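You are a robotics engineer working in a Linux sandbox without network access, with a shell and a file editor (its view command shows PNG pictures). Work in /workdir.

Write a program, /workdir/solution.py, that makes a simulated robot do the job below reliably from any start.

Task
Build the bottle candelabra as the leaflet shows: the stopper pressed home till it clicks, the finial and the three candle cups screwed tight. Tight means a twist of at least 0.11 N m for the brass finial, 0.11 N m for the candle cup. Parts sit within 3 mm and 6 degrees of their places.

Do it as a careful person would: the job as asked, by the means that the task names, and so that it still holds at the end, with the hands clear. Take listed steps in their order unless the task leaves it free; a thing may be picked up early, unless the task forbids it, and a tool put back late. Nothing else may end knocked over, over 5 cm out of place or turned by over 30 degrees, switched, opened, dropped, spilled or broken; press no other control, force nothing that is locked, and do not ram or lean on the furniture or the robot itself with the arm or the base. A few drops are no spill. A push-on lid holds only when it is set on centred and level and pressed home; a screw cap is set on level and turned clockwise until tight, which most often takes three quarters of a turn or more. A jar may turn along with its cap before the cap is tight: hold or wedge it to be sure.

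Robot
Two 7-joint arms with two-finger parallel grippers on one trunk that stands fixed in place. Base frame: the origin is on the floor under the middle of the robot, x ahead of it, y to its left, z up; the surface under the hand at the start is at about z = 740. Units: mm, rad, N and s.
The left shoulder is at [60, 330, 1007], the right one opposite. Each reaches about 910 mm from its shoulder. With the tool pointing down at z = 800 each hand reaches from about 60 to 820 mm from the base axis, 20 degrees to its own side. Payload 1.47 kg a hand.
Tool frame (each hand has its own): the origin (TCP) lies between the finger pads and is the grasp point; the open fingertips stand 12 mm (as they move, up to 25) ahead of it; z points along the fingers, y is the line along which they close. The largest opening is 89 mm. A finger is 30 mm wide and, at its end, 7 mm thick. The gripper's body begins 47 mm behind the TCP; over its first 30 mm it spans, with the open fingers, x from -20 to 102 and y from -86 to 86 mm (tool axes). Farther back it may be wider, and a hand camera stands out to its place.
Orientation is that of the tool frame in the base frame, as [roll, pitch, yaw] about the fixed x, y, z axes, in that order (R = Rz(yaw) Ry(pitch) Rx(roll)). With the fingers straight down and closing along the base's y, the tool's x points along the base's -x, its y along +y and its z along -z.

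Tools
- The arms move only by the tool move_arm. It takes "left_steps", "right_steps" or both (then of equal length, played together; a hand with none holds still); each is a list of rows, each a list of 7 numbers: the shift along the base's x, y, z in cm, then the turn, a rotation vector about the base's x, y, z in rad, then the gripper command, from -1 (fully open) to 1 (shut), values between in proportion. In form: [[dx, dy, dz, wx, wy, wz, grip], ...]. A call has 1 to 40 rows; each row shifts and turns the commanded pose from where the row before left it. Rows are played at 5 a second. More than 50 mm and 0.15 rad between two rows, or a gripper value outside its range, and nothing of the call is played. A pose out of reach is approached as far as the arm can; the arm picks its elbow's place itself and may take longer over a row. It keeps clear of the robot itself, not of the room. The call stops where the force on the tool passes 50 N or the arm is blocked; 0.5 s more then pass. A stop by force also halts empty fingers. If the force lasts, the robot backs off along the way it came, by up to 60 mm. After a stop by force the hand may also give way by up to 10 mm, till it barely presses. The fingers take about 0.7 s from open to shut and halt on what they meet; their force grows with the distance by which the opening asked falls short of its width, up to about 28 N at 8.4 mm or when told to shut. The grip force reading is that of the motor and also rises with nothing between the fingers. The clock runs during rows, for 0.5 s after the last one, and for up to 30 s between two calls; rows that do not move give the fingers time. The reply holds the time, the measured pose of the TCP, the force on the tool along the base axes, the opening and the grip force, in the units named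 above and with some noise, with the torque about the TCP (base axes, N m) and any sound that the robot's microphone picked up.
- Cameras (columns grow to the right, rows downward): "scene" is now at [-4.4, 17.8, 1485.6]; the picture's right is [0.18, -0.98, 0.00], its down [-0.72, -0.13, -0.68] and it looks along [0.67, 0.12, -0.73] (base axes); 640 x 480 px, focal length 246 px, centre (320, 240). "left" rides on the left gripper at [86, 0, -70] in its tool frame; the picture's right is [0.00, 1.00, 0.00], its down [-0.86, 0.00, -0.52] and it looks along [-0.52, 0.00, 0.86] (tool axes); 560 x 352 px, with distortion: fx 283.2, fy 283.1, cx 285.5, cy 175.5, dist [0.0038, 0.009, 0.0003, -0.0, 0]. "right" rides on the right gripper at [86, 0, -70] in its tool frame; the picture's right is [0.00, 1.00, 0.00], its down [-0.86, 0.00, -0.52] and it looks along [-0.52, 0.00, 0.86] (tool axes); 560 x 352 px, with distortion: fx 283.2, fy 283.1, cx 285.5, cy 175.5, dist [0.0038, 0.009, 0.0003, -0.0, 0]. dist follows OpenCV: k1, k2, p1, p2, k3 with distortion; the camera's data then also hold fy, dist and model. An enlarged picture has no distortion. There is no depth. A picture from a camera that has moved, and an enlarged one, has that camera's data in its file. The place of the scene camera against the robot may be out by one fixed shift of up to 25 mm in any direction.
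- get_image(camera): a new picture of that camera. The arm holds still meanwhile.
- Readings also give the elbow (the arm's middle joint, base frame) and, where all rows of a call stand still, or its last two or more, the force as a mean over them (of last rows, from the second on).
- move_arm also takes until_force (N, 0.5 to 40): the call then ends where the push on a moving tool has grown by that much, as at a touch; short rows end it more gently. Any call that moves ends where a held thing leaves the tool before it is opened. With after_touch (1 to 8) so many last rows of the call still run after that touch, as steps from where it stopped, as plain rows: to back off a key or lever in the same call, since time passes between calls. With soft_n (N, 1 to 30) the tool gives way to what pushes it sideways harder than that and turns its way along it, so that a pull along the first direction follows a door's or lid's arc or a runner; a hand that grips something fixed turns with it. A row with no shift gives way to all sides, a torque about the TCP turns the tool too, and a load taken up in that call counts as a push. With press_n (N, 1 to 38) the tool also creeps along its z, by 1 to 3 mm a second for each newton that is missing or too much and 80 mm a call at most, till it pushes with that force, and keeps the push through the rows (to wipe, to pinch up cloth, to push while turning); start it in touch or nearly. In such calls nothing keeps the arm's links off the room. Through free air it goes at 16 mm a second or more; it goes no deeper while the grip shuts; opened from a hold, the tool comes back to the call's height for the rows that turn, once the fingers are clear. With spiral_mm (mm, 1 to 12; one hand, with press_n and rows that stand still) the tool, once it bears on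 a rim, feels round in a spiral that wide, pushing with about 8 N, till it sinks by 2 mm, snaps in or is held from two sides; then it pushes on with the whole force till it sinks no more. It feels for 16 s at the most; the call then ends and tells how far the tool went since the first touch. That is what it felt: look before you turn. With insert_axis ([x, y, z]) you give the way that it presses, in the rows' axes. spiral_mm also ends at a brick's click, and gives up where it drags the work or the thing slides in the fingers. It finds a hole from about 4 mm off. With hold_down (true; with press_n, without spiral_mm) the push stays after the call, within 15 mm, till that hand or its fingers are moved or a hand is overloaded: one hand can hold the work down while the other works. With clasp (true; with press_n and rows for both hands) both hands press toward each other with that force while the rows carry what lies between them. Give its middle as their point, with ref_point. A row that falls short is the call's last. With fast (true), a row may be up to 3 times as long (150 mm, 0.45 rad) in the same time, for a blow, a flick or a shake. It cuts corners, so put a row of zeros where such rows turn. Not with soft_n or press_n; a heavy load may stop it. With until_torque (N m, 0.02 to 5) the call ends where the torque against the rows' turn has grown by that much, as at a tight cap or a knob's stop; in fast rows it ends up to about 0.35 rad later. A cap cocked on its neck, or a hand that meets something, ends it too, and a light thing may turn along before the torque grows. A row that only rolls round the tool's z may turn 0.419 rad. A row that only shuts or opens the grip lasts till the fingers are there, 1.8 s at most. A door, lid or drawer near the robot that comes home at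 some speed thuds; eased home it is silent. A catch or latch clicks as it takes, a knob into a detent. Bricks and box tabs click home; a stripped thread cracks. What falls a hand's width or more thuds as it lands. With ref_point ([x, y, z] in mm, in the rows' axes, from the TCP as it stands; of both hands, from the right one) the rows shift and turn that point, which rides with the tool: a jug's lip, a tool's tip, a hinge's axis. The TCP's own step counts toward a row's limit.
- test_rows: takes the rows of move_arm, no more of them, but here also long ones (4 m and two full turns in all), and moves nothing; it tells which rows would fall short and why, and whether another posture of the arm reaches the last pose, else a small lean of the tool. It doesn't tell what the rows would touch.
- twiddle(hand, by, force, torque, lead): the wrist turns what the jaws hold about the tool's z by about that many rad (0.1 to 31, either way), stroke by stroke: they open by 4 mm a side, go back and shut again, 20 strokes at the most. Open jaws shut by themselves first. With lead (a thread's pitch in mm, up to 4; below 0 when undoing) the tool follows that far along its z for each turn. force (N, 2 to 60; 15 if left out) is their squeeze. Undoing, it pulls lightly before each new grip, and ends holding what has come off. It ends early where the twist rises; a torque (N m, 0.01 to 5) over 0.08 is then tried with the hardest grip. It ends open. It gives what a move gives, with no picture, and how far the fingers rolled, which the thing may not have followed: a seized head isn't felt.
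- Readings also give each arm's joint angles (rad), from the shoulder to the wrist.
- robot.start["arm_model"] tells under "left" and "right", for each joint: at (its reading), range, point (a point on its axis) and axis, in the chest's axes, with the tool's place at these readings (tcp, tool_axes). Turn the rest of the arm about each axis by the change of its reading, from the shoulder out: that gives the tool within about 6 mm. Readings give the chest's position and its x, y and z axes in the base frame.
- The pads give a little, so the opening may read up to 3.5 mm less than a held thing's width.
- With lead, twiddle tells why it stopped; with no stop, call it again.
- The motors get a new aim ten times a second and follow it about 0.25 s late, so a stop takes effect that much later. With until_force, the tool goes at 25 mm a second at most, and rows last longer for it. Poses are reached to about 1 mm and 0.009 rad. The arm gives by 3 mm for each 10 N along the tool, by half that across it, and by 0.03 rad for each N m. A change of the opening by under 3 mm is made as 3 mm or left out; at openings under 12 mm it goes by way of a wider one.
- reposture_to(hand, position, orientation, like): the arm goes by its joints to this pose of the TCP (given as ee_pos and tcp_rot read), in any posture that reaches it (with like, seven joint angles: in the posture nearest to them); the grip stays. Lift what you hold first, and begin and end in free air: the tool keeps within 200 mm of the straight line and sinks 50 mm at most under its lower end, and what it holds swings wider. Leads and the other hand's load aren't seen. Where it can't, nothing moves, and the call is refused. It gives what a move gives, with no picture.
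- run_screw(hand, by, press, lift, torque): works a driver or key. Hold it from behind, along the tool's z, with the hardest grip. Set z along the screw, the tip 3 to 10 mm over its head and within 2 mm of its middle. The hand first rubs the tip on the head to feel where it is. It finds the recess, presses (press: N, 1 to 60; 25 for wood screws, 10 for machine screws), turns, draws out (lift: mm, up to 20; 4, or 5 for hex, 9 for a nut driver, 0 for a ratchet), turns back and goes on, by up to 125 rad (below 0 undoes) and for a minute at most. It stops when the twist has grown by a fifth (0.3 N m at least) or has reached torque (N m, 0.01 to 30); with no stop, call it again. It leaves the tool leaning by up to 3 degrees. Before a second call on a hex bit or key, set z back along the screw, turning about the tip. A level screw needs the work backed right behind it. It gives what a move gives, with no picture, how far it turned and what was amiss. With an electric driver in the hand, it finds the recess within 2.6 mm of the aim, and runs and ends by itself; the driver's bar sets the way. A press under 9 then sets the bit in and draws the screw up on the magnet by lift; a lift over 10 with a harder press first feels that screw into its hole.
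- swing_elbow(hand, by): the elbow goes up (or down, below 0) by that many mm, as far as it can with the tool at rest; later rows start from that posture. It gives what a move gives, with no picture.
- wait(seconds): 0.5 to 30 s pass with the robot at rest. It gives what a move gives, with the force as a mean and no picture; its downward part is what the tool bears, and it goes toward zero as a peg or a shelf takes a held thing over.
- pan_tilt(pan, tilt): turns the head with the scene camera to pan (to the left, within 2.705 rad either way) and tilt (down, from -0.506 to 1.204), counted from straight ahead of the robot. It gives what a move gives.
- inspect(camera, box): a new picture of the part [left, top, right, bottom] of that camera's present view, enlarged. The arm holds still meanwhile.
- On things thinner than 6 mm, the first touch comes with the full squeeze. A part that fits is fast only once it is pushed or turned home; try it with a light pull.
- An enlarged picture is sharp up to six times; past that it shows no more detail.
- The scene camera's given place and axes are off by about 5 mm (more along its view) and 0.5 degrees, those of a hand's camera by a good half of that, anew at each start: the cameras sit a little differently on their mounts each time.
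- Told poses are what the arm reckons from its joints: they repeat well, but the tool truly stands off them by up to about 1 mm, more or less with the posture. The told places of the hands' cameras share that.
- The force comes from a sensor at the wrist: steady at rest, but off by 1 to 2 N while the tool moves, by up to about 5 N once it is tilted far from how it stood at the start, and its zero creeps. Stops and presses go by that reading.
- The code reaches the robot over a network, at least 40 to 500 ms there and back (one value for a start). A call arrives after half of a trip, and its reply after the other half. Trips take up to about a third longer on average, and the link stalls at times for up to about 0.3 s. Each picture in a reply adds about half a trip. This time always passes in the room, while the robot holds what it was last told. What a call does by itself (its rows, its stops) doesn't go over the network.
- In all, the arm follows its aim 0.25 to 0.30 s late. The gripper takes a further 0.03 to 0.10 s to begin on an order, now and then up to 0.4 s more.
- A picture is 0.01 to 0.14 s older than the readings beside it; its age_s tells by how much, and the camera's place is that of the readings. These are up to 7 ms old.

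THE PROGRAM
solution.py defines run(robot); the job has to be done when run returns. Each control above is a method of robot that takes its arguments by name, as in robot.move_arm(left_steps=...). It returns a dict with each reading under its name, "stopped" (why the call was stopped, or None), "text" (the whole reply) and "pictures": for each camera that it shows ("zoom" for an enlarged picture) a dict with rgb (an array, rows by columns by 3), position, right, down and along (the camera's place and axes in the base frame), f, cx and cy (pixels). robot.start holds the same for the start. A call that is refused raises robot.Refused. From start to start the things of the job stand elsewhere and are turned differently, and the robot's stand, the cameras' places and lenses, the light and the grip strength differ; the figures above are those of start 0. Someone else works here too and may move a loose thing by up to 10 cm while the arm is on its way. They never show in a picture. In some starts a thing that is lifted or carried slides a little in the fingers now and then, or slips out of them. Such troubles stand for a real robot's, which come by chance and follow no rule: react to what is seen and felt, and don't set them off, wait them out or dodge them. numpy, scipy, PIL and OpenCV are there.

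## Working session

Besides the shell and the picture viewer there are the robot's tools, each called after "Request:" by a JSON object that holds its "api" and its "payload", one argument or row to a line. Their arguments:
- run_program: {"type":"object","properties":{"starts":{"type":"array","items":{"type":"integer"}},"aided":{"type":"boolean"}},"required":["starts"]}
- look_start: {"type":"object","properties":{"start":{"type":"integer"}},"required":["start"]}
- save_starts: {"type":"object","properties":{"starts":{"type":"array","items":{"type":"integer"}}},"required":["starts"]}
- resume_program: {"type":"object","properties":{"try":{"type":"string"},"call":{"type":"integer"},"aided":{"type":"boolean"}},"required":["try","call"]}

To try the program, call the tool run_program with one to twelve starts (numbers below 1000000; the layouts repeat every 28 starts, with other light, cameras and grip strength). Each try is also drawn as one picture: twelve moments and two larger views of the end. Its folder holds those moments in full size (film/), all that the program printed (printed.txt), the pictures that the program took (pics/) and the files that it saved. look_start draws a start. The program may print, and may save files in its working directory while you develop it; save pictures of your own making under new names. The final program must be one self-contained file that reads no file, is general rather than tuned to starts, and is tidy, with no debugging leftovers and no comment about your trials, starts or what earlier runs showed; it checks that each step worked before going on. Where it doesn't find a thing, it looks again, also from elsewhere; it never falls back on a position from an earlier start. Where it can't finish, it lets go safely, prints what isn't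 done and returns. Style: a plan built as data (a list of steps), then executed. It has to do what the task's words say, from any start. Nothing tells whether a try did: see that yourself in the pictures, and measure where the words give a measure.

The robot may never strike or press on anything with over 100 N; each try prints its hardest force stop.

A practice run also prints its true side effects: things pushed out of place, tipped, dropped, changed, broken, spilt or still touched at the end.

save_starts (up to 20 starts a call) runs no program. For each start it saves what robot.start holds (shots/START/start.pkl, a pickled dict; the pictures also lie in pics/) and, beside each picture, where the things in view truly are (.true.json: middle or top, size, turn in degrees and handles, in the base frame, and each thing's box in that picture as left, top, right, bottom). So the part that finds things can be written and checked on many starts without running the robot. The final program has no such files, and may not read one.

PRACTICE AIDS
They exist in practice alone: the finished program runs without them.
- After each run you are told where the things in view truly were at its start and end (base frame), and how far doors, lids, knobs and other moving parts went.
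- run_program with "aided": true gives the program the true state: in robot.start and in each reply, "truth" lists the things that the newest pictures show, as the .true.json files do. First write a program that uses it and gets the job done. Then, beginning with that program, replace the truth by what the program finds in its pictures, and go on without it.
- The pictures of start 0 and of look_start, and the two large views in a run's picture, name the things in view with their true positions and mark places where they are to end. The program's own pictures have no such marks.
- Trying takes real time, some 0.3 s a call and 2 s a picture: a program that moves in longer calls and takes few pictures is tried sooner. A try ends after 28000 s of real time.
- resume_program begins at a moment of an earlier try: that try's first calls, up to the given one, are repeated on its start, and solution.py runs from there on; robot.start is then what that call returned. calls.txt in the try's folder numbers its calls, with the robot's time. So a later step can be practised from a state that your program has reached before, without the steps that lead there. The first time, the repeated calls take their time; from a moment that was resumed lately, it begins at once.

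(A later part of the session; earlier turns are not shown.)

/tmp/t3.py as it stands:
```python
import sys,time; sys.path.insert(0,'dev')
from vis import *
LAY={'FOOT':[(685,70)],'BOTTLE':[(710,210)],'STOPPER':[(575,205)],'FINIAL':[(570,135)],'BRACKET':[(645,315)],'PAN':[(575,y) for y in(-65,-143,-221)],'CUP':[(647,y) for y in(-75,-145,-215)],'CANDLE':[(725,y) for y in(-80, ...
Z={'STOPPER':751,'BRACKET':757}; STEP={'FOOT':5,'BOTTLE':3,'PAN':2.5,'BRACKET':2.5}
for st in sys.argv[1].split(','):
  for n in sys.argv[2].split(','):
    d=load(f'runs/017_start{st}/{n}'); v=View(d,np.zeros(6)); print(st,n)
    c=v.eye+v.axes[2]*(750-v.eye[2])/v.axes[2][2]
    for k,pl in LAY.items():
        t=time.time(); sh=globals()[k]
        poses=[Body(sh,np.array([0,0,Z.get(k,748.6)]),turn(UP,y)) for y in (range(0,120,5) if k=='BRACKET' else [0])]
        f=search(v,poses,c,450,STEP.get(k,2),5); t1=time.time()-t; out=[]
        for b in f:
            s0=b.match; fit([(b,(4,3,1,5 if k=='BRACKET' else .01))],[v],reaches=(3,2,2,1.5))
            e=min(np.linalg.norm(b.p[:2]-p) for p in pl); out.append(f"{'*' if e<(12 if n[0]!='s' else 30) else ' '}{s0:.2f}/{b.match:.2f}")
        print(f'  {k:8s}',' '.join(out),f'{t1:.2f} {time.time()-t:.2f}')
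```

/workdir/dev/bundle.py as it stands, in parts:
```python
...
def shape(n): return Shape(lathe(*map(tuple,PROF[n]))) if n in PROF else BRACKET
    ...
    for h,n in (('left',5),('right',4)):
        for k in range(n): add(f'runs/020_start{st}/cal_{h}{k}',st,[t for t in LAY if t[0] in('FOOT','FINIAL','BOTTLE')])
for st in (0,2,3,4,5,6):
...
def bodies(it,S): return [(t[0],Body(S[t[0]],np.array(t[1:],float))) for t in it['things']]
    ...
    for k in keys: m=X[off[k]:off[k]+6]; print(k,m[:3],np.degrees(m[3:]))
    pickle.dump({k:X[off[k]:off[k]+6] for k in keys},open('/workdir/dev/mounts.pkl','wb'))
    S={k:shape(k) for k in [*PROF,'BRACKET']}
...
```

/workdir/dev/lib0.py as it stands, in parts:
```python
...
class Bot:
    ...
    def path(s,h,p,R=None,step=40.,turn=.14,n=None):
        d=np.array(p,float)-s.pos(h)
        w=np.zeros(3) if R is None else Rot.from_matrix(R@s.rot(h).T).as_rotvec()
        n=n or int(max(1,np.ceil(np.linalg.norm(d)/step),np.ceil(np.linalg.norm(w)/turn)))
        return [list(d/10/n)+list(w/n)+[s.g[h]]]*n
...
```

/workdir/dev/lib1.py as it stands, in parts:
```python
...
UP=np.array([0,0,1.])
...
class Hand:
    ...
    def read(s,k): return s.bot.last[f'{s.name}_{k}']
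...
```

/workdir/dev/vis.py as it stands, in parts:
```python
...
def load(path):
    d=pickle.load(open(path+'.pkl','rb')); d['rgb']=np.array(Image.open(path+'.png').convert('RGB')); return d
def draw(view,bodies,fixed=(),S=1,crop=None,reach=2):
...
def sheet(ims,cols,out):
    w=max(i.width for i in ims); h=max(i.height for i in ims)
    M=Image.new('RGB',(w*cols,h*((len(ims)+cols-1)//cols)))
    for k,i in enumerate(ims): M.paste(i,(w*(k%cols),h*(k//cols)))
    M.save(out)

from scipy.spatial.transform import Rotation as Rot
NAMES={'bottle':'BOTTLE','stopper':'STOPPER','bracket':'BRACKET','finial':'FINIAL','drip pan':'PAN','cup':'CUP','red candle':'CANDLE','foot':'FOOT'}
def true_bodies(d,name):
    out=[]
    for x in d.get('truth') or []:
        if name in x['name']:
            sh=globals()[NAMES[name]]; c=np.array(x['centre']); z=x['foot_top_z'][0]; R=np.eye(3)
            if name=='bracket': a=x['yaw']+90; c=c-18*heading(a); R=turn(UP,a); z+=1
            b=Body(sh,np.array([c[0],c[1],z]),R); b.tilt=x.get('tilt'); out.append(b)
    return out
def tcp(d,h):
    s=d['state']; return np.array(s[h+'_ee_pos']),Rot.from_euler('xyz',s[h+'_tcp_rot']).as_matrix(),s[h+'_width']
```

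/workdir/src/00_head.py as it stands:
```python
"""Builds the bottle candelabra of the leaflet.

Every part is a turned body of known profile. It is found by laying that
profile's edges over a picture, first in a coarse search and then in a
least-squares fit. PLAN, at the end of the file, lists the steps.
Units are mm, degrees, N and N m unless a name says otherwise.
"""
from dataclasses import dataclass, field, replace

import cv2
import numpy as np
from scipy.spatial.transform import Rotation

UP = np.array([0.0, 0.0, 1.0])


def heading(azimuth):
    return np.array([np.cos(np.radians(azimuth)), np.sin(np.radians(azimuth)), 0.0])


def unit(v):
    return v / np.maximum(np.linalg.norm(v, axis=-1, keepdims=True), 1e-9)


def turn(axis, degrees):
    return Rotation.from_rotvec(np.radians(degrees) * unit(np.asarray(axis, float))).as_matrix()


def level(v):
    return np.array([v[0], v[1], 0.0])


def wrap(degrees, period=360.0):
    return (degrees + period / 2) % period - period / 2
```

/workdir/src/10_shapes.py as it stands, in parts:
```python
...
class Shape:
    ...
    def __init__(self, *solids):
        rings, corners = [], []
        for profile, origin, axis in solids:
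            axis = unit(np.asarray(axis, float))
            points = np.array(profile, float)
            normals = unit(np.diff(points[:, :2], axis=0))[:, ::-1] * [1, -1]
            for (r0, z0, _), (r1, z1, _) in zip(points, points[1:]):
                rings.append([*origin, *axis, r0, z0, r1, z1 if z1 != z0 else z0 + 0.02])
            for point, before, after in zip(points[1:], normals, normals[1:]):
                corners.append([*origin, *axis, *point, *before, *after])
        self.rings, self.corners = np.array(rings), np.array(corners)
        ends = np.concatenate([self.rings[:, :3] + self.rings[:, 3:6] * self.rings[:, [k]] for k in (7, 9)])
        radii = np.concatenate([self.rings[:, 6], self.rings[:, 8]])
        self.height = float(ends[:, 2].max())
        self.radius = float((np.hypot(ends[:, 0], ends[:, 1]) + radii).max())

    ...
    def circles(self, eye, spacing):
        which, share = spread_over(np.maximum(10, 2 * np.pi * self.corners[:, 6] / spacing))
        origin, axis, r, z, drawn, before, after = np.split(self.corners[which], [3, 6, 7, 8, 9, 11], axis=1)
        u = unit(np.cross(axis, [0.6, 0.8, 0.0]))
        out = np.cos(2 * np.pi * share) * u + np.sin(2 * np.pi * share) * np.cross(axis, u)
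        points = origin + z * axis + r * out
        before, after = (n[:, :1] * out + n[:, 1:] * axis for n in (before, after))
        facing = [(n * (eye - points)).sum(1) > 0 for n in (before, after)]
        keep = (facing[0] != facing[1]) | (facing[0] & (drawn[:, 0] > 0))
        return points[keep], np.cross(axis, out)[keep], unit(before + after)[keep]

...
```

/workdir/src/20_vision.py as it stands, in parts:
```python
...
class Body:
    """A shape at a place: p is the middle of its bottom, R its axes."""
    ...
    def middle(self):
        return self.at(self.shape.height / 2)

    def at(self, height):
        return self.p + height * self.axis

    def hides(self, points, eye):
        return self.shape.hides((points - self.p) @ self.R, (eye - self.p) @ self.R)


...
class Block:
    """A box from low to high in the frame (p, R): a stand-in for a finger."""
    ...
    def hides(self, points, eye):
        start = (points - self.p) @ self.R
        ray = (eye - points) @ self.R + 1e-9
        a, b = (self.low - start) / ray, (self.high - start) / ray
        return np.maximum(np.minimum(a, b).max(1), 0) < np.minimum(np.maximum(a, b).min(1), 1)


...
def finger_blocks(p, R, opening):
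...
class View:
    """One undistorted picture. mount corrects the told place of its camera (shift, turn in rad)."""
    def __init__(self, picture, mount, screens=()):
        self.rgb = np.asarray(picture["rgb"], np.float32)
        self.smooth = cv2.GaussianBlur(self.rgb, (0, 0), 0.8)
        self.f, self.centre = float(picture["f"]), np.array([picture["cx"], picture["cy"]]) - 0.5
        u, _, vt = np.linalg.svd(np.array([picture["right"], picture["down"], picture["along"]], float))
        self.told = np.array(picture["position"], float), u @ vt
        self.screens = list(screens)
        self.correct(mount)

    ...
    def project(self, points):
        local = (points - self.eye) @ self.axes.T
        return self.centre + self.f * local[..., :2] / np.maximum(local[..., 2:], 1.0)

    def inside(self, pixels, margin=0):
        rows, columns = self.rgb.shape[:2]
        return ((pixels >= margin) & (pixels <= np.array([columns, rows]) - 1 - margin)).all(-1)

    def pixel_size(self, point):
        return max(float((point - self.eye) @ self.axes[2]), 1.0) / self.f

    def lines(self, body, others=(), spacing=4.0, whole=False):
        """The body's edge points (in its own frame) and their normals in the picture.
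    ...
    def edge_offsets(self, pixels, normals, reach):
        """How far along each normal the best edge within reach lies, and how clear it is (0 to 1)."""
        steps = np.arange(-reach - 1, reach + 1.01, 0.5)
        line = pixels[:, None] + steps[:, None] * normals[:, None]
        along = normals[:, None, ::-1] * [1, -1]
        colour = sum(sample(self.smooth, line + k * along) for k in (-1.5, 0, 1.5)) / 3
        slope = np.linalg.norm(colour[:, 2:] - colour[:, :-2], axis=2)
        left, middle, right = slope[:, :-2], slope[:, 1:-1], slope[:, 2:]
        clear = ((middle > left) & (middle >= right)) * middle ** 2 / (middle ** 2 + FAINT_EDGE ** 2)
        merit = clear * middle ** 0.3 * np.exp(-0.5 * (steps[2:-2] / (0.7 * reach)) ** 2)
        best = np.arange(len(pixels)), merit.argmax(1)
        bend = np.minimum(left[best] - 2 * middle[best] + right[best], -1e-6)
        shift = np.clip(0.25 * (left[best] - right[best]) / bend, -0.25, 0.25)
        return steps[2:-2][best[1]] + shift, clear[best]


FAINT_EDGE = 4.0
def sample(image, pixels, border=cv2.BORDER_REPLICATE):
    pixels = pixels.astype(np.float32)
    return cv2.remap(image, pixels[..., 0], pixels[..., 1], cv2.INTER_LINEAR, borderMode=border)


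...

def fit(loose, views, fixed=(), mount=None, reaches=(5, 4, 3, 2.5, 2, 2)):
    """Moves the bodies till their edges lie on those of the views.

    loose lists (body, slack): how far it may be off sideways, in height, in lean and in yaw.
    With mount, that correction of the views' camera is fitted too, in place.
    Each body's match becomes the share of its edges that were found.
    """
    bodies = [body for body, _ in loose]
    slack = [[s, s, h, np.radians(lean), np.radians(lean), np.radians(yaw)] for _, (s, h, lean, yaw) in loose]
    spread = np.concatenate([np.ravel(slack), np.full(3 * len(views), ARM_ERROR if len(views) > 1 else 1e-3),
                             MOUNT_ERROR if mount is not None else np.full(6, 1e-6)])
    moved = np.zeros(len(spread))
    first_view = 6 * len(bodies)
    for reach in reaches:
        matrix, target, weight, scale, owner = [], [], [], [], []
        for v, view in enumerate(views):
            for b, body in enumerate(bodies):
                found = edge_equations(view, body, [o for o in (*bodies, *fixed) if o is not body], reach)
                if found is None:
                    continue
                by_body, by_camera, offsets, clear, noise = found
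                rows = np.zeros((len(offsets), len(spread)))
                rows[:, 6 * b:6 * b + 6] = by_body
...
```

View /tmp/a.png

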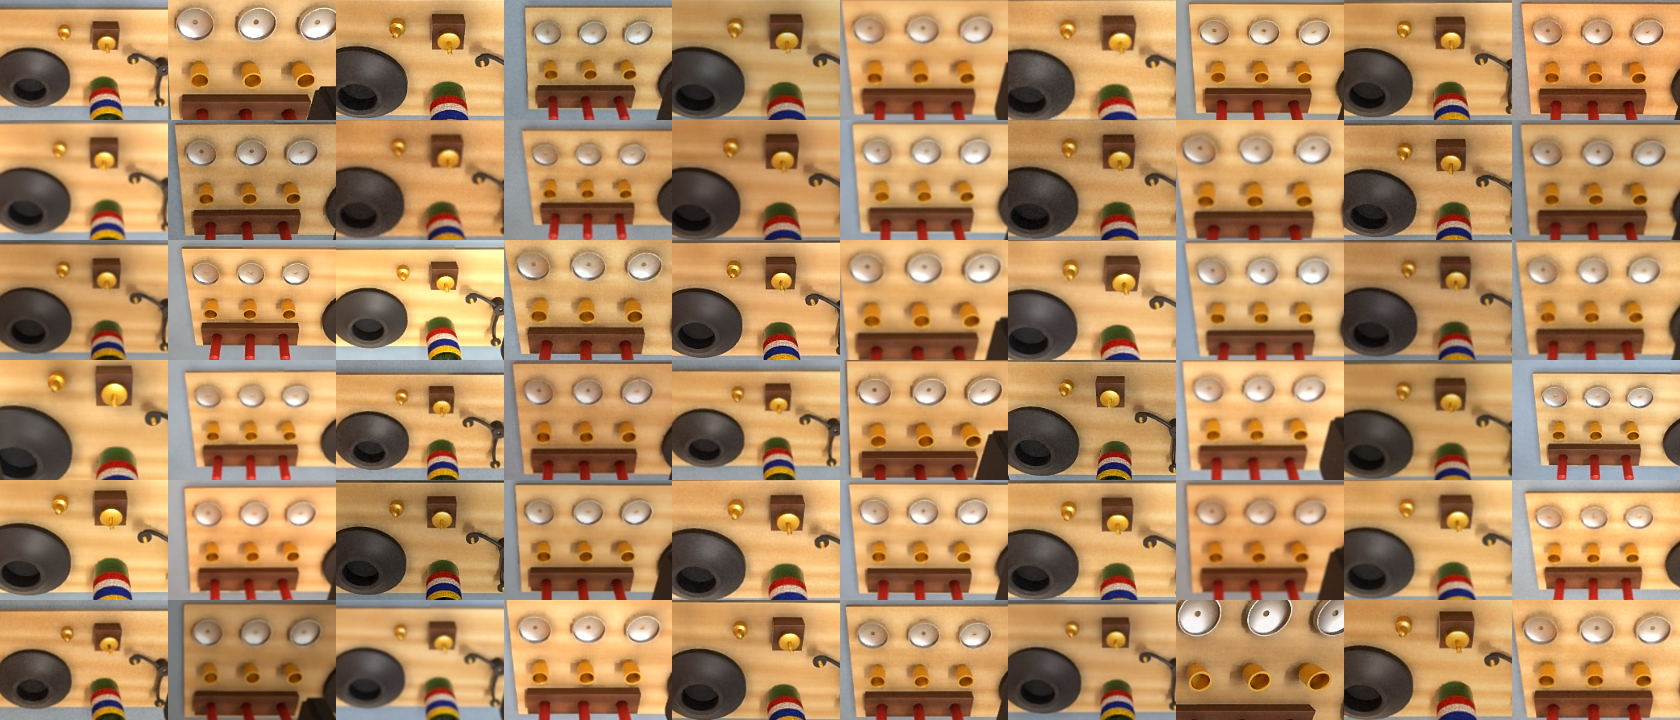

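```bash
cd /workdir; cat > /tmp/t5.py <<'E'
import sys,time; sys.path.insert(0,'dev')
from vis import *
import collections
PTS={'cup':[(647,y,772) for y in(-75,-145,-215)],'stopper':[(575,205,785),(570,205,785),(575,212,785)],'finial':[(570,135,760)],'candle':[(725,y,790) for y in(-80,-145,-210)],
'foot':[(635,70,770),(685,20,770),(685,120,770)],'hub':[(645,315,770)],'pan':[(575+a,y+b,752) for y in(-65,-143,-221) for a,b in((10,0),(0,10),(0,-10))],'wood':[(545,y,749) for y in(-100,0,60,260)]+[(612,y,749) for y in(-110,-180,180)],'rack':[(725,-112,764),(725,-178,764)],'table':[(505,y,740) for y in(-100,0,100)]}
S=collections.defaultdict(list)
def take(p):
    v=View(p,np.zeros(6)); hsv=cv2.cvtColor(cv2.GaussianBlur(v.rgb,(0,0),1)/255,cv2.COLOR_RGB2HSV)
    for k,pl in PTS.items():
        u=v.project(np.array(pl,float)); 
        for q in u[v.inside(u,3)]:
            x=hsv[int(round(q[1])),int(round(q[0]))].copy(); x[0]=wrap(x[0]); S[k].append(x)
for s in range(30):
    d=pickle.load(open(f'shots/{s}/start.pkl','rb'))
    for c in ('left','right'): take(d['pictures'][c])
for f in glob.glob('runs/017*/[lr][01].pkl'): take(load(f[:-4]))
for k,a in S.items():
    a=np.array(a); print(k,len(a),*[np.percentile(a[:,i],[5,15,50,85,95]) for i in range(3)])
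ims=[]
for n in ('020_start3/finial_pre0','020_start2/finial_pre0','020_start4/cup0_pre0','020_start2/cup1_pre0','020_start4/stopper_pre0','020_start2/can1_pre0','020_start2/bracket_pre0','020_start4/pan1_pre0','017_start5/l0','017_start6/r0'):
    rgb=load('runs/'+n)['rgb'][:350]; hsv=cv2.cvtColor(cv2.GaussianBlur(rgb.astype(np.float32),(0,0),1)/255,cv2.COLOR_RGB2HSV)
    ims+=[Image.fromarray(rgb).resize((336,210)),Image.fromarray(cv2.applyColorMap((hsv[...,1]*255).astype(np.uint8),cv2.COLORMAP_JET)[...,::-1].copy()).resize((336,210))]
sheet(ims,4,'/tmp/a.png')
E
python3 /tmp/t5.py
```

```text
cup 221 [29.49 30.89 33.38 35.06 36.99] [0.78 0.83 0.9  0.94 0.98] [0.44 0.53 0.69 0.83 0.88]
stopper 184 [34.31 36.11 39.21 45.76 56.62] [0.39 0.56 0.76 0.87 0.92] [0.65 0.73 0.86 0.98 1.  ]
finial 76 [32.9  33.94 36.01 40.15 43.89] [0.48 0.62 0.81 0.88 0.91] [0.57 0.64 0.75 0.92 0.94]
candle 221 [ 4.9   5.34  6.14  8.65 29.78] [0.35 0.69 0.87 0.89 0.91] [0.14 0.32 0.57 0.65 0.68]
foot 234 [12.11 17.47 21.57 24.94 27.09] [0.11 0.15 0.24 0.37 0.43] [0.17 0.21 0.26 0.32 0.36]
hub 47 [22.42 24.61 27.52 29.96 31.97] [0.21 0.24 0.31 0.37 0.4 ] [0.24 0.29 0.33 0.38 0.47]
pan 670 [23.89 25.61 27.59 30.59 35.93] [0.03 0.16 0.35 0.55 0.6 ] [0.61 0.64 0.74 0.9  0.99]
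wood 513 [29.8  30.94 32.54 34.41 36.21] [0.43 0.46 0.51 0.56 0.58] [0.74 0.8  0.89 0.98 1.  ]
rack 150 [19.5  20.06 20.75 21.86 27.64] [0.4  0.6  0.65 0.7  0.72] [0.17 0.37 0.47 0.54 0.57]
table 214 [-166.71 -160.96 -152.46  -59.84  131.66] [0.02 0.04 0.07 0.11 0.14] [0.49 0.55 0.63 0.71 0.76]
```

View /tmp/a.png

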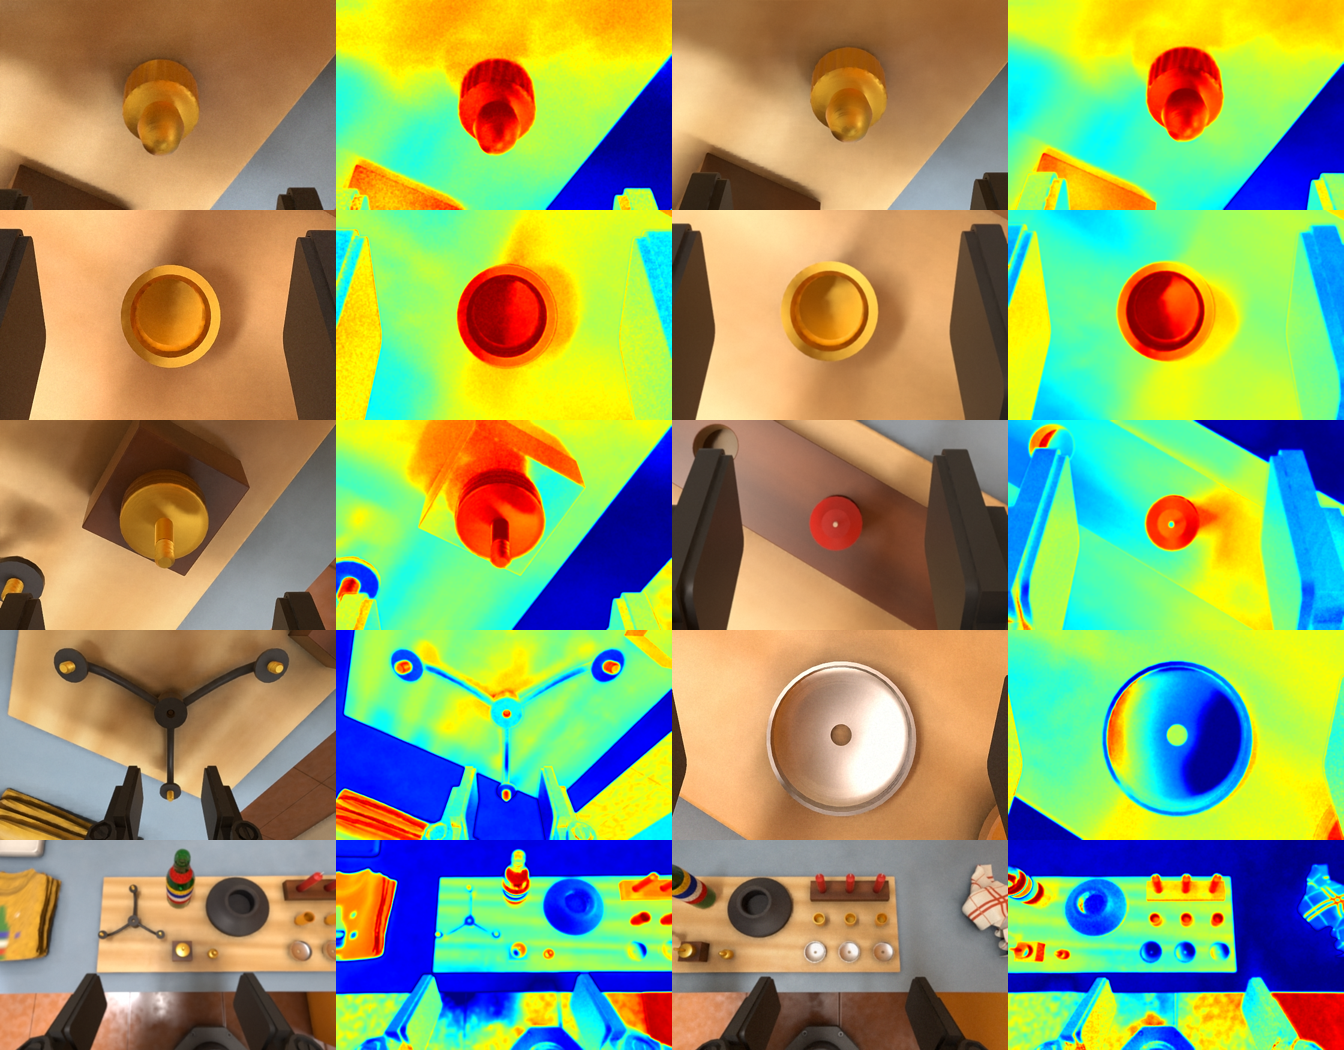

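```bash
cd /workdir; python3 - <<'E'
s=open('src/20_vision.py').read()
s=s.replace('''        self.rgb = np.asarray(picture["rgb"], np.float32)
        self.smooth = cv2.GaussianBlur(self.rgb, (0, 0), 0.8)
''','''        self.rgb = cv2.GaussianBlur(np.asarray(picture["rgb"], np.float32), (0, 0), 0.8)
        self.channels = np.dstack([self.rgb, 200 * np.ptp(self.rgb, axis=2) / (self.rgb.max(2) + 30)])
''').replace("sample(self.smooth,","sample(self.channels,")
open('src/20_vision.py','w').write(s)
s=open('src/10_shapes.py').read()
s=s.replace('''        ends = np.concatenate(''','''        self.core = self.rings[:, :3] + self.rings[:, 3:6] * self.rings[:, [7, 9]].mean(1, keepdims=True)
        self.core[:, :2] += 0.3 * self.rings[:, [6, 8]].sum(1, keepdims=True) * heading(137 * np.arange(len(rings)))[:, :2]
        ends = np.concatenate(''')
open('src/10_shapes.py','w').write(s)
s=open('src/00_head.py').read()
s=s.replace('''    return np.array([np.cos(np.radians(azimuth)), np.sin(np.radians(azimuth)), 0.0])''','''    return np.stack([np.cos(np.radians(azimuth)), np.sin(np.radians(azimuth)), 0.0 * azimuth], -1)''')
open('src/00_head.py','w').write(s)
E
cat > src/22_search.py <<'E'
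def edge_field(view, blur):
    """Per pixel, the direction of the edges nearby, as the cosine and sine of twice their normal's angle."""
    smooth = cv2.GaussianBlur(view.channels, (0, 0), max(0.3, blur / 2.5))
    gx, gy = (cv2.Sobel(smooth, -1, *order, scale=max(1.4, blur) / 8) for order in ((1, 0), (0, 1)))
    xx, yy, xy = ((a * b).sum(2) for a, b in ((gx, gx), (gy, gy), (gx, gy)))
    directions = np.dstack([xx - yy, 2 * xy]) / (xx + yy + (2.5 * FAINT_EDGE) ** 2)[..., None]
    return cv2.GaussianBlur(directions, (0, 0), max(0.6, blur / 2.5))


def colour_mask(view, colour):
    hsv = cv2.cvtColor(view.rgb / 255, cv2.COLOR_RGB2HSV)
    hsv[..., 0] = wrap(hsv[..., 0])
    return ((hsv >= colour[0]) & (hsv <= colour[1])).all(2).astype(np.float32)


def search(view, poses, colour, centre, radius, count):
    """The likeliest places within radius of centre for any of these bodies, each kept at its height and turn."""
    centre = np.array([*centre[:2], poses[0].middle[2]])
    step = float(np.clip(poses[0].shape.radius / 9, 1.6, 3.5))
    size = float(np.clip(view.pixel_size(centre), 0.15, 1.5))
    directions, mask = edge_field(view, step / size), colour_mask(view, colour)
    half = int(min(radius, 0.15 * view.f * size, 40 * step) / step) + 1
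    offsets = step * np.mgrid[-half:half + 1, -half:half + 1, :1].reshape(3, -1).T
    pitch = (2 * half + 1) * step
    rings = int(radius / pitch + 0.5)
    found = []
    for tile in centre + pitch * np.mgrid[-rings:rings + 1, -rings:rings + 1, :1].reshape(3, -1).T:
        grid = tile + offsets
        grid = grid[view.inside(view.project(grid)) & (np.linalg.norm(grid - centre, axis=1) < radius)]
        for screen in view.screens:
            grid = grid[~screen.hides(grid, view.eye)]
        for pose in poses if len(grid) else ():
            shifts = (grid - pose.middle) * [1, 1, 0]
            core = pose.p + pose.shape.core @ pose.R.T
            shares = sample(mask, view.project(core + shifts[:, None]), cv2.BORDER_CONSTANT).mean(1)
            shifts, shares = shifts[shares > 0.35], shares[shares > 0.35]
            if not len(shifts):
                continue
            body = replace(pose, p=pose.p + shifts.mean(0))
            own, normals = view.lines(body, spacing=max(4.0, 2 * step / size), whole=True)
            twice = np.c_[normals[:, 0] ** 2 - normals[:, 1] ** 2, 2 * normals[:, 0] * normals[:, 1]]
            pixels = view.project(pose.p + own @ pose.R.T + shifts[:, None])
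            scores = (sample(directions, pixels, cv2.BORDER_CONSTANT) * twice).sum(2).mean(1) * np.sqrt(shares)
            for _ in range(3):
                best = scores.argmax()
                found.append(replace(pose, p=pose.p + shifts[best], match=float(scores[best])))
                scores[np.linalg.norm(shifts - shifts[best], axis=1) < 6 * step] = -1
    return apart([body for body in found if body.match > 0.12], 5 * step)[:count]


def apart(bodies, gap):
    """The bodies, best match first, without those that lie within gap of a better one."""
    kept = []
    for body in sorted(bodies, key=lambda b: -b.match):
        if all(np.linalg.norm(level(body.middle - other.middle)) > gap for other in kept):
            kept.append(body)
    return kept


E
python3 - <<'E'
s=open('/tmp/t3.py').read()
s=s.replace("f=search(v,poses,c,450,STEP.get(k,2),5)","f=search(v,poses,COL[k],c,450,5)").replace("range(0,120,5)","range(3,120,6)")
s=s.replace("for st in","IRON=((-180,0,0),(180,.6,.42));BRASS=((26,.62,.15),(62,1,1));COL=dict(FOOT=IRON,BRACKET=IRON,STOPPER=BRASS,FINIAL=BRASS,CUP=BRASS,CANDLE=((-15,.5,.1),(14,1,1)),PAN=((-180,0,.3),(180,.7,1)),BOTTLE=((-180,.3,0),(180,1,1)))\nfor st in",1)
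open('/tmp/t3.py','w').write(s)
E
python3 /tmp/t3.py 2,5 l0,r0,sz1
```

```text
2 l0
  FOOT     *0.74/0.82  0.25/0.20  0.19/0.13  0.17/0.27  0.17/0.21 0.33 0.41
  BOTTLE   *0.81/0.90  0.51/0.37  0.42/0.34  0.42/0.38  0.32/0.24 0.35 0.41
  STOPPER  *0.36/0.92  0.25/0.59  0.23/0.27  0.18/0.25  0.17/0.13 0.47 0.51
  FINIAL   *0.70/0.84  0.33/0.41  0.32/0.29  0.29/0.40  0.26/0.43 0.27 0.30
  BRACKET  *0.31/0.56 4.99 5.00
  PAN      *0.63/0.84  0.51/0.47  0.45/0.47  0.42/0.41  0.39/0.46 0.52 0.56
  CUP      *0.79/0.63  0.51/0.49 *0.31/0.37  0.28/0.52  0.27/0.47 0.29 0.33
  CANDLE   *0.25/0.57  0.20/0.48  0.19/0.52  0.14/0.59 0.15 0.18
2 r0
  FOOT     *0.73/0.82  0.28/0.16  0.20/0.15  0.19/0.17  0.15/0.18 0.16 0.21
  BOTTLE    0.36/0.30  0.34/0.38  0.34/0.32 *0.34/0.85  0.32/0.30 0.32 0.38
  STOPPER  *0.43/0.78  0.41/0.46  0.38/0.52  0.36/0.48  0.33/0.48 0.33 0.36
  FINIAL   *0.59/0.83  0.51/0.69  0.49/0.79  0.47/0.68 *0.40/0.48 0.36 0.41
  BRACKET   0.12/0.24 4.76 4.77
  PAN      *0.81/0.84 *0.76/0.62 *0.66/0.59  0.40/0.47  0.39/0.40 0.56 0.60
  CUP      *0.66/0.80 *0.65/0.73 *0.64/0.68  0.41/0.35 *0.31/0.44 0.26 0.32
  CANDLE   *0.27/0.63 *0.24/0.59 *0.24/0.63  0.17/0.49  0.13/0.47 0.28 0.32
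2 sz1
  FOOT     *0.72/0.95  0.22/0.12 *0.19/0.12  0.15/0.23  0.12/0.22 0.12 0.21
  BOTTLE   *0.80/0.93 *0.47/0.45  0.32/0.41  0.21/0.22  0.14/0.23 0.66 0.78
  STOPPER  *0.49/0.90  0.22/0.39  0.21/0.36 *0.19/0.49  0.18/0.28 0.34 0.41
  FINIAL   *0.64/0.93  0.42/0.51  0.42/0.46  0.35/0.49 *0.35/0.48 0.32 0.38
  BRACKET   0.14/0.22 2.18 2.20
  PAN      *0.72/0.85 *0.48/0.86  0.39/0.22  0.38/0.33 *0.36/0.34 0.55 0.60
  CUP      *0.79/0.98 *0.75/0.90  0.32/0.36 *0.28/0.36  0.26/0.42 0.26 0.30
  CANDLE   *0.32/0.76 *0.31/0.77  0.24/0.51 *0.13/0.40 *0.12/0.40 0.16 0.20
5 l0
  FOOT     *0.72/0.79  0.26/0.21  0.22/0.18  0.21/0.24  0.17/0.23 0.19 0.26
  BOTTLE   *0.82/0.82  0.57/0.28  0.45/0.25  0.41/0.26  0.30/0.23 0.50 0.58
  STOPPER  *0.43/0.90  0.25/0.45  0.22/0.28  0.19/0.24  0.19/0.28 0.41 0.47
  FINIAL   *0.67/0.87  0.36/0.25  0.33/0.42  0.31/0.40  0.27/0.45 0.30 0.33
  BRACKET  *0.26/0.48  0.13/0.19  0.13/0.31  0.12/0.23 4.50 4.56
  PAN      *0.65/0.78  0.52/0.50  0.49/0.39  0.40/0.54  0.39/0.33 0.55 0.62
  CUP      *0.76/0.61  0.52/0.37 *0.35/0.37  0.29/0.36  0.29/0.38 0.29 0.33
  CANDLE   *0.25/0.61  0.20/0.43  0.18/0.55  0.13/0.59 0.17 0.19
5 r0
  FOOT     *0.74/0.88  0.23/0.24  0.21/0.23  0.17/0.31  0.16/0.28 0.20 0.25
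  BOTTLE    0.35/0.39  0.33/0.47  0.30/0.58 *0.30/0.90  0.29/0.46 0.33 0.38
  STOPPER   0.40/0.56 *0.39/0.82  0.37/0.44  0.37/0.44  0.27/0.63 0.28 0.32
  FINIAL   *0.64/0.94  0.51/0.71  0.47/0.64  0.45/0.62 *0.37/0.43 0.22 0.26
  BRACKET   5.93 5.93
  PAN      *0.77/0.92 *0.76/0.84 *0.67/0.77 *0.37/0.35  0.37/0.45 0.75 0.79
  CUP      *0.70/0.82 *0.69/0.88 *0.66/0.71  0.42/0.48 *0.31/0.43 0.27 0.30
  CANDLE   *0.29/0.73 *0.29/0.66 *0.29/0.66  0.22/0.45 *0.15/0.59 0.19 0.22
5 sz1
  FOOT     *0.69/0.96 *0.23/0.12 *0.19/0.09 0.18 0.25
  BOTTLE   *0.80/0.91 *0.49/0.44  0.35/0.39  0.23/0.22  0.17/0.18 0.53 0.65
  STOPPER  *0.53/0.90  0.24/0.39  0.22/0.34  0.21/0.28  0.16/0.38 0.29 0.33
  FINIAL   *0.67/0.87  0.47/0.45 *0.36/0.46  0.34/0.56  0.31/0.51 0.19 0.23
  BRACKET   0.13/0.27  0.12/0.29 1.88 1.92
  PAN      *0.75/0.88  0.40/0.16 *0.38/0.78 *0.38/0.36  0.37/0.39 0.39 0.46
  CUP      *0.77/0.89 *0.54/0.93  0.34/0.40  0.31/0.30  0.31/0.35 0.31 0.35
  CANDLE   *0.33/0.80 *0.30/0.79 *0.24/0.50 *0.22/0.53 *0.19/0.53 0.19 0.23
```

```bash
cd /workdir; python3 - <<'E'
s=open('src/10_shapes.py').read()
s=s.replace("np.maximum(10, 2 * np.pi","np.maximum(2, 2 * np.pi")
open('src/10_shapes.py','w').write(s)
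s=open('src/20_vision.py').read()
s=s.replace("def fit(loose, views, fixed=(), mount=None, reaches=(5, 4, 3, 2.5, 2, 2)):","def fit(loose, views, fixed=(), start=2.0, mount=None):")
s=s.replace('''    With mount, that''','''    The edges are first sought within start (mm), then nearer and nearer.
    With mount, that''')
s=s.replace('''    for reach in reaches:
''','''    widest = float(np.clip(start / views[0].pixel_size(bodies[0].middle), 3, 30))
    for reach in np.round(2 * np.geomspace(widest, 1.8, 6 + int(widest / 5))) / 2:
''')
open('src/20_vision.py','w').write(s)
E
cat >> dev/vis.py <<'E'
IRON=((-180,0,0),(180,.6,.42));BRASS=((26,.62,.15),(62,1,1));COL=dict(FOOT=IRON,BRACKET=IRON,STOPPER=BRASS,FINIAL=BRASS,CUP=BRASS,CANDLE=((-15,.5,.1),(14,1,1)),PAN=((-180,0,.3),(180,.7,1)),BOTTLE=((-180,.3,0),(180,1,1)))
E
cat > /tmp/t6.py <<'E'
import sys,time; sys.path.insert(0,'dev')
from vis import *
ims=[]; MB=pickle.load(open('dev/mounts.pkl','rb'))
for st in (2,3,4):
  M={}
  for h,n in (('left',5),('right',4)):
    m=np.zeros(6); vs=[View(load(f'runs/020_start{st}/cal_{h}{k}'),m) for k in range(n)]
    b=Body(FOOT,np.array([687.,72,747])); t=time.time()
    fit([(b,(5,5,.1,.01))],vs,mount=m,start=10); M[h]=m
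    print(st,h,b.p,round(b.match,2),m[:3],np.degrees(m[3:]),'bundle',MB[st,h][:3],np.degrees(MB[st,h][3:])); M[h+'z']=b.p[2]
  for n,nm,h in (('bottle','bottle','left'),('stopper','stopper','left'),('bracket','bracket','left'),('finial','finial','left'),('pan0','drip pan','right'),('cup0','cup','right'),('cup2','cup','right'),('can0','red candle','right')):
    for stage in ('pre0','grip','hover' if h=='left' else 'aside'):
        d=load(f'runs/020_start{st}/{n}_{stage}'); p,R,w=tcp(d,h); v=View(d,M[h],finger_blocks(p,R,w))
        if nm=='stopper' and stage!='hover': v.screens.append(Block(np.array([575,205,749.]),np.eye(3),(-22,-22,0),(22,22,24.3)))
        T=min(true_bodies(d,nm),key=lambda b:np.linalg.norm(b.middle-p+UP*40)); g=replace(T,p=T.p+[3,-2,0]); t=time.time()
        f=search(v,[g],COL[NAMES[nm]],g.middle,12,3); s0=f[0].match if f else 0; b=f[0] if f else g
        fit([(b,(2,.7,1,3 if nm=='bracket' else .01) if stage=='pre0' else (2,1.5,3,3 if nm=='bracket' else .01))],[v])
        print(f'   {n:8s}{stage:6s} s={s0:.2f} m={b.match:.2f} err={b.p-T.p} lean={b.lean:.1f}/{T.tilt} tool={(b.at(b.shape.height*.7)-p)@R} {time.time()-t:.2f}s')
        if st==int(sys.argv[1]) and n!='cup2' and stage!='pre0': ims.append(draw(v,[b]).resize((420,262)))
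sheet(ims,4,'/tmp/a.png')
E
python3 /tmp/t6.py 4
```

```text
2 left [684.84  70.55 749.1 ] 0.94 [-1.71  0.49 -0.79] [ 0.13 -0.29 -0.06] bundle [-1.56  0.17 -0.79] [ 0.15 -0.3   0.02]
2 right [685.18  69.7  749.48] 0.99 [ 2.12  1.   -2.81] [ 0.07 -0.17  0.  ] bundle [ 1.97  1.45 -1.45] [ 0.16 -0.22 -0.02]
   bottle  pre0   s=0.77 m=0.86 err=[-0.26  0.64  0.23] lean=0.2/0 tool=[  1.03  -2.18 100.56] 0.07s
   bottle  grip   s=0.74 m=0.93 err=[0.38 0.6  0.94] lean=0.5/1 tool=[ 0.76 -0.58 49.85] 0.06s
   bottle  hover  s=0.36 m=0.72 err=[0.4  1.59 1.2 ] lean=0.5/1 tool=[ 0.66 -0.28 50.19] 0.09s
   stopper pre0   s=0.71 m=0.95 err=[-0.32  0.42  0.11] lean=0.2/0 tool=[ 0.65 -1.69 68.21] 0.06s
   stopper grip   s=0.50 m=0.92 err=[-0.54  2.01 -1.12] lean=0.5/0 tool=[-2.1  -0.51  9.94] 0.06s
   stopper hover  s=0.33 m=0.52 err=[ 1.15 -0.45  0.42] lean=3.1/0 tool=[-0.51 -0.34  8.16] 0.07s
   bracket pre0   s=0.53 m=0.95 err=[-0.11  0.6  -0.33] lean=0.1/0 tool=[32.29 -0.93 55.72] 0.10s
   bracket grip   s=0.40 m=0.84 err=[0.33 0.71 1.39] lean=0.6/0 tool=[33.06 -0.72 -5.5 ] 0.10s
   bracket hover  s=0.00 m=0.20 err=[ 1.59 -1.77 -0.04] lean=0.9/0 tool=[35.51 -0.46 -4.7 ] 0.12s
   finial  pre0   s=0.72 m=0.95 err=[-0.11  0.07  0.27] lean=0.5/0 tool=[ 1.65 -0.25 62.89] 0.07s
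   finial  grip   s=0.48 m=0.94 err=[0.53 0.45 0.37] lean=0.8/0 tool=[ 1.49 -0.37  2.49] 0.08s
   finial  hover  s=0.36 m=0.85 err=[ 0.88  0.08 -0.07] lean=0.7/0 tool=[ 1.49 -0.43  2.63] 0.07s
   pan0    pre0   s=0.83 m=1.00 err=[ 0.3  -0.03  1.97] lean=0.3/0 tool=[-41.92  -0.14  55.86] 0.08s
   pan0    grip   s=0.79 m=0.43 err=[ 0.56 -1.39 -0.37] lean=0.2/0 tool=[-10.44   1.05  20.47] 0.08s
   pan0    aside  s=0.46 m=0.96 err=[-0.08  0.72  1.6 ] lean=0.1/0 tool=[-8.36  0.19 19.56] 0.07s
   cup0    pre0   s=0.80 m=0.94 err=[-0.32 -0.64  0.71] lean=0.3/0 tool=[-41.36  -0.47  54.93] 0.08s
   cup0    grip   s=0.68 m=0.98 err=[-0.11 -0.13  1.24] lean=0.0/0 tool=[-7.22  0.09 18.08] 0.08s
   cup0    aside  s=0.40 m=0.65 err=[2.6  1.76 1.57] lean=4.4/0 tool=[-6.5   0.26 18.92] 0.07s
   cup2    pre0   s=0.81 m=0.93 err=[-0.29 -0.35  0.85] lean=0.1/0 tool=[-48.23  -1.12  63.07] 0.07s
   cup2    grip   s=0.69 m=0.95 err=[0.68 0.1  1.1 ] lean=0.4/1 tool=[-14.31   0.3   26.27] 0.07s
   cup2    aside  s=0.41 m=0.89 err=[0.15 0.75 1.62] lean=0.5/1 tool=[-14.77   0.27  26.13] 0.07s
   can0    pre0   s=0.72 m=0.96 err=[ 0.26 -0.48  1.01] lean=0.1/0 tool=[-59.59  -0.25  76.38] 0.05s
   can0    grip   s=0.53 m=1.00 err=[ 0.29 -0.01  1.17] lean=0.4/0 tool=[-11.58   0.29  23.97] 0.05s
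   can0    aside  s=0.30 m=0.98 err=[0.92 0.12 1.06] lean=0.2/0 tool=[-12.12   0.25  24.7 ] 0.06s
3 left [685.28  70.52 748.75] 0.94 [ 1.58 -2.8  -0.21] [0.06 0.17 0.06] bundle [ 2.39 -3.18 -0.17] [0.03 0.07 0.28]
3 right [684.5   69.28 749.49] 0.99 [-2.48 -0.2   2.06] [-0.06 -0.34 -0.06] bundle [-2.75 -0.7   2.09] [-0.1  -0.38 -0.11]
   bottle  pre0   s=0.79 m=0.84 err=[0.29 0.64 0.18] lean=0.1/0 tool=[  1.81  -0.14 101.41] 0.07s
   bottle  grip   s=0.72 m=0.84 err=[0.41 0.64 0.46] lean=0.2/0 tool=[ 1.61 -0.61 50.23] 0.07s
   bottle  hover  s=0.34 m=0.73 err=[ 0.16 -0.34  0.37] lean=0.3/0 tool=[ 2.32 -0.81 50.02] 0.09s
   stopper pre0   s=0.66 m=0.93 err=[0.28 0.75 0.24] lean=0.2/0 tool=[ 0.81 -0.75 68.59] 0.06s
   stopper grip   s=0.46 m=0.91 err=[-0.41  2.28 -1.28] lean=0.4/0 tool=[-0.79 -0.72 10.  ] 0.06s
   stopper hover  s=0.24 m=0.44 err=[ 1.19 -0.37 -0.22] lean=3.0/0 tool=[ 0.06 -0.69  9.1 ] 0.07s
   bracket pre0   s=0.52 m=0.93 err=[0.65 1.47 0.29] lean=0.0/0 tool=[31.84  0.03 55.26] 0.08s
   bracket grip   s=0.37 m=0.84 err=[-0.14  1.17  0.4 ] lean=0.6/0 tool=[33.17 -0.39 -5.04] 0.09s
   bracket hover  s=0.00 m=0.16 err=[ 2.43 -2.61  0.32] lean=0.2/0 tool=[37.43 -1.26 -4.15] 0.11s
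   finial  pre0   s=0.68 m=0.92 err=[0.49 0.29 0.24] lean=0.6/0 tool=[ 1.27  0.53 63.22] 0.07s
   finial  grip   s=0.52 m=0.89 err=[ 0.81 -0.54  0.21] lean=0.9/0 tool=[ 1.8  -0.85  3.35] 0.06s
   finial  hover  s=0.28 m=0.80 err=[ 1.1  -0.44  0.67] lean=0.9/0 tool=[ 2.33 -0.59  3.1 ] 0.06s
   pan0    pre0   s=0.81 m=0.66 err=[-0.18 -0.35  0.09] lean=0.1/0 tool=[-45.13  -0.72  56.45] 0.08s
   pan0    grip   s=0.79 m=0.97 err=[0.03 0.02 0.82] lean=0.1/0 tool=[-10.72   0.16  19.04] 0.09s
   pan0    aside  s=0.39 m=0.98 err=[-0.27 -0.49  0.73] lean=0.0/0 tool=[-10.87   0.14  18.9 ] 0.07s
   cup0    pre0   s=0.79 m=0.94 err=[ 0.19 -0.34  0.65] lean=0.1/0 tool=[-43.03  -0.74  55.29] 0.07s
   cup0    grip   s=0.72 m=0.95 err=[ 0.41 -0.97  0.33] lean=0.2/0 tool=[-9.12  0.5  17.76] 0.07s
   cup0    aside  s=0.42 m=0.96 err=[ 0.15 -0.34  0.63] lean=0.3/0 tool=[-9.37  0.08 18.07] 0.07s
   cup2    pre0   s=0.80 m=0.99 err=[-0.52 -0.64  0.35] lean=0.1/0 tool=[-50.65  -1.2   62.17] 0.07s
   cup2    grip   s=0.66 m=0.96 err=[ 0.37 -0.69  0.47] lean=0.1/0 tool=[-15.41   0.3   25.78] 0.07s
   cup2    aside  s=0.42 m=0.97 err=[-0.73 -0.63  0.53] lean=0.2/0 tool=[-15.92   0.36  25.77] 0.06s
   can0    pre0   s=0.73 m=0.87 err=[-0.1  -0.45  0.77] lean=0.1/0 tool=[-60.8   -0.66  74.29] 0.05s
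   can0    grip   s=0.53 m=0.97 err=[ 0.06 -0.49  0.56] lean=0.6/1 tool=[-13.45   0.25  23.15] 0.05s
   can0    aside  s=0.26 m=0.97 err=[-0.34 -1.9   0.1 ] lean=1.4/1 tool=[-14.15   0.2   23.7 ] 0.05s
4 left [684.35  69.64 748.79] 0.95 [0.87 0.45 0.37] [0.16 0.17 0.18] bundle [0.02 0.52 0.31] [0.18 0.23 0.14]
4 right [686.2   70.32 750.15] 0.99 [-0.25 -0.22  2.07] [-0.14 -0.01 -0.06] bundle [0.02 1.51 3.52] [-0.07 -0.12 -0.48]
   bottle  pre0   s=0.76 m=0.85 err=[-0.49 -0.72  0.26] lean=0.1/0 tool=[  2.02   1.9  100.23] 0.07s
   bottle  grip   s=0.73 m=0.90 err=[-0.49 -0.54  0.65] lean=0.2/0 tool=[ 1.32  1.01 51.24] 0.07s
   bottle  hover  s=0.36 m=0.36 err=[-0.14 -5.98 -0.32] lean=0.6/0 tool=[ 4.98  2.13 52.82] 0.09s
   stopper pre0   s=0.68 m=0.96 err=[-0.97 -0.93  0.05] lean=0.1/0 tool=[ 2.29  2.8  68.78] 0.07s
   stopper grip   s=0.48 m=0.93 err=[-0.66 -1.41  0.74] lean=0.3/0 tool=[2.31 0.59 8.29] 0.07s
   stopper hover  s=0.31 m=0.55 err=[-0.38 -2.06 -0.17] lean=4.0/0 tool=[0.61 1.03 9.6 ] 0.07s
   bracket pre0   s=0.50 m=0.96 err=[-0.87 -0.29 -0.71] lean=0.1/0 tool=[33.57  1.88 56.64] 0.08s
   bracket grip   s=0.36 m=0.84 err=[-1.4  -0.16  0.29] lean=0.6/0 tool=[34.18  1.51 -4.63] 0.09s
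   bracket hover  s=0.00 m=0.27 err=[ 4.37 -1.46  0.53] lean=1.8/0 tool=[37.65 -2.8  -4.36] 0.11s
   finial  pre0   s=0.68 m=0.94 err=[-0.93 -0.27 -0.28] lean=0.3/0 tool=[ 2.08  2.25 63.34] 0.07s
   finial  grip   s=0.47 m=0.86 err=[-0.64 -1.63  0.25] lean=1.1/0 tool=[2.42 0.81 3.51] 0.07s
   finial  hover  s=0.34 m=0.80 err=[-0.58 -1.73  0.35] lean=1.4/0 tool=[2.32 0.92 3.72] 0.07s
   pan0    pre0   s=0.83 m=1.00 err=[1.3  1.1  1.53] lean=0.2/0 tool=[-42.44   0.43  55.13] 0.08s
   pan0    grip   s=0.82 m=0.62 err=[0.34 1.4  0.62] lean=6.3/0 tool=[-9.32 -0.98 18.79] 0.09s
   pan0    aside  s=0.38 m=0.68 err=[ 0.61  1.32 -0.93] lean=5.9/0 tool=[-10.21  -0.99  20.22] 0.07s
   cup0    pre0   s=0.75 m=0.93 err=[1.19 0.62 1.34] lean=0.2/0 tool=[-40.4    0.41  55.58] 0.08s
   cup0    grip   s=0.70 m=0.94 err=[0.85 0.48 1.31] lean=0.1/0 tool=[-6.78 -1.72 18.6 ] 0.09s
   cup0    aside  s=0.43 m=0.92 err=[1.41 1.2  0.96] lean=0.2/0 tool=[-6.71 -1.65 18.86] 0.07s
   cup2    pre0   s=0.78 m=0.98 err=[0.11 0.72 1.29] lean=0.0/0 tool=[-49.74   0.35  65.41] 0.07s
   cup2    grip   s=0.67 m=0.94 err=[0.74 0.34 1.65] lean=1.8/2 tool=[-15.64  -1.12  28.14] 0.07s
   cup2    aside  s=0.39 m=0.93 err=[1.4  0.8  1.37] lean=2.0/2 tool=[-16.04  -1.17  28.51] 0.07s
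   can0    pre0   s=0.73 m=0.89 err=[2.22 0.74 1.02] lean=1.1/0 tool=[-60.79   0.6   78.2 ] 0.06s
   can0    grip   s=0.51 m=0.90 err=[ 1.32 -0.76  1.43] lean=2.0/2 tool=[-13.04  -1.25  25.27] 0.05s
   can0    aside  s=0.00 m=0.00 err=[ 3. -2.  0.] lean=0.0/2 tool=[-14.53   3.49  27.75] 0.04s
```

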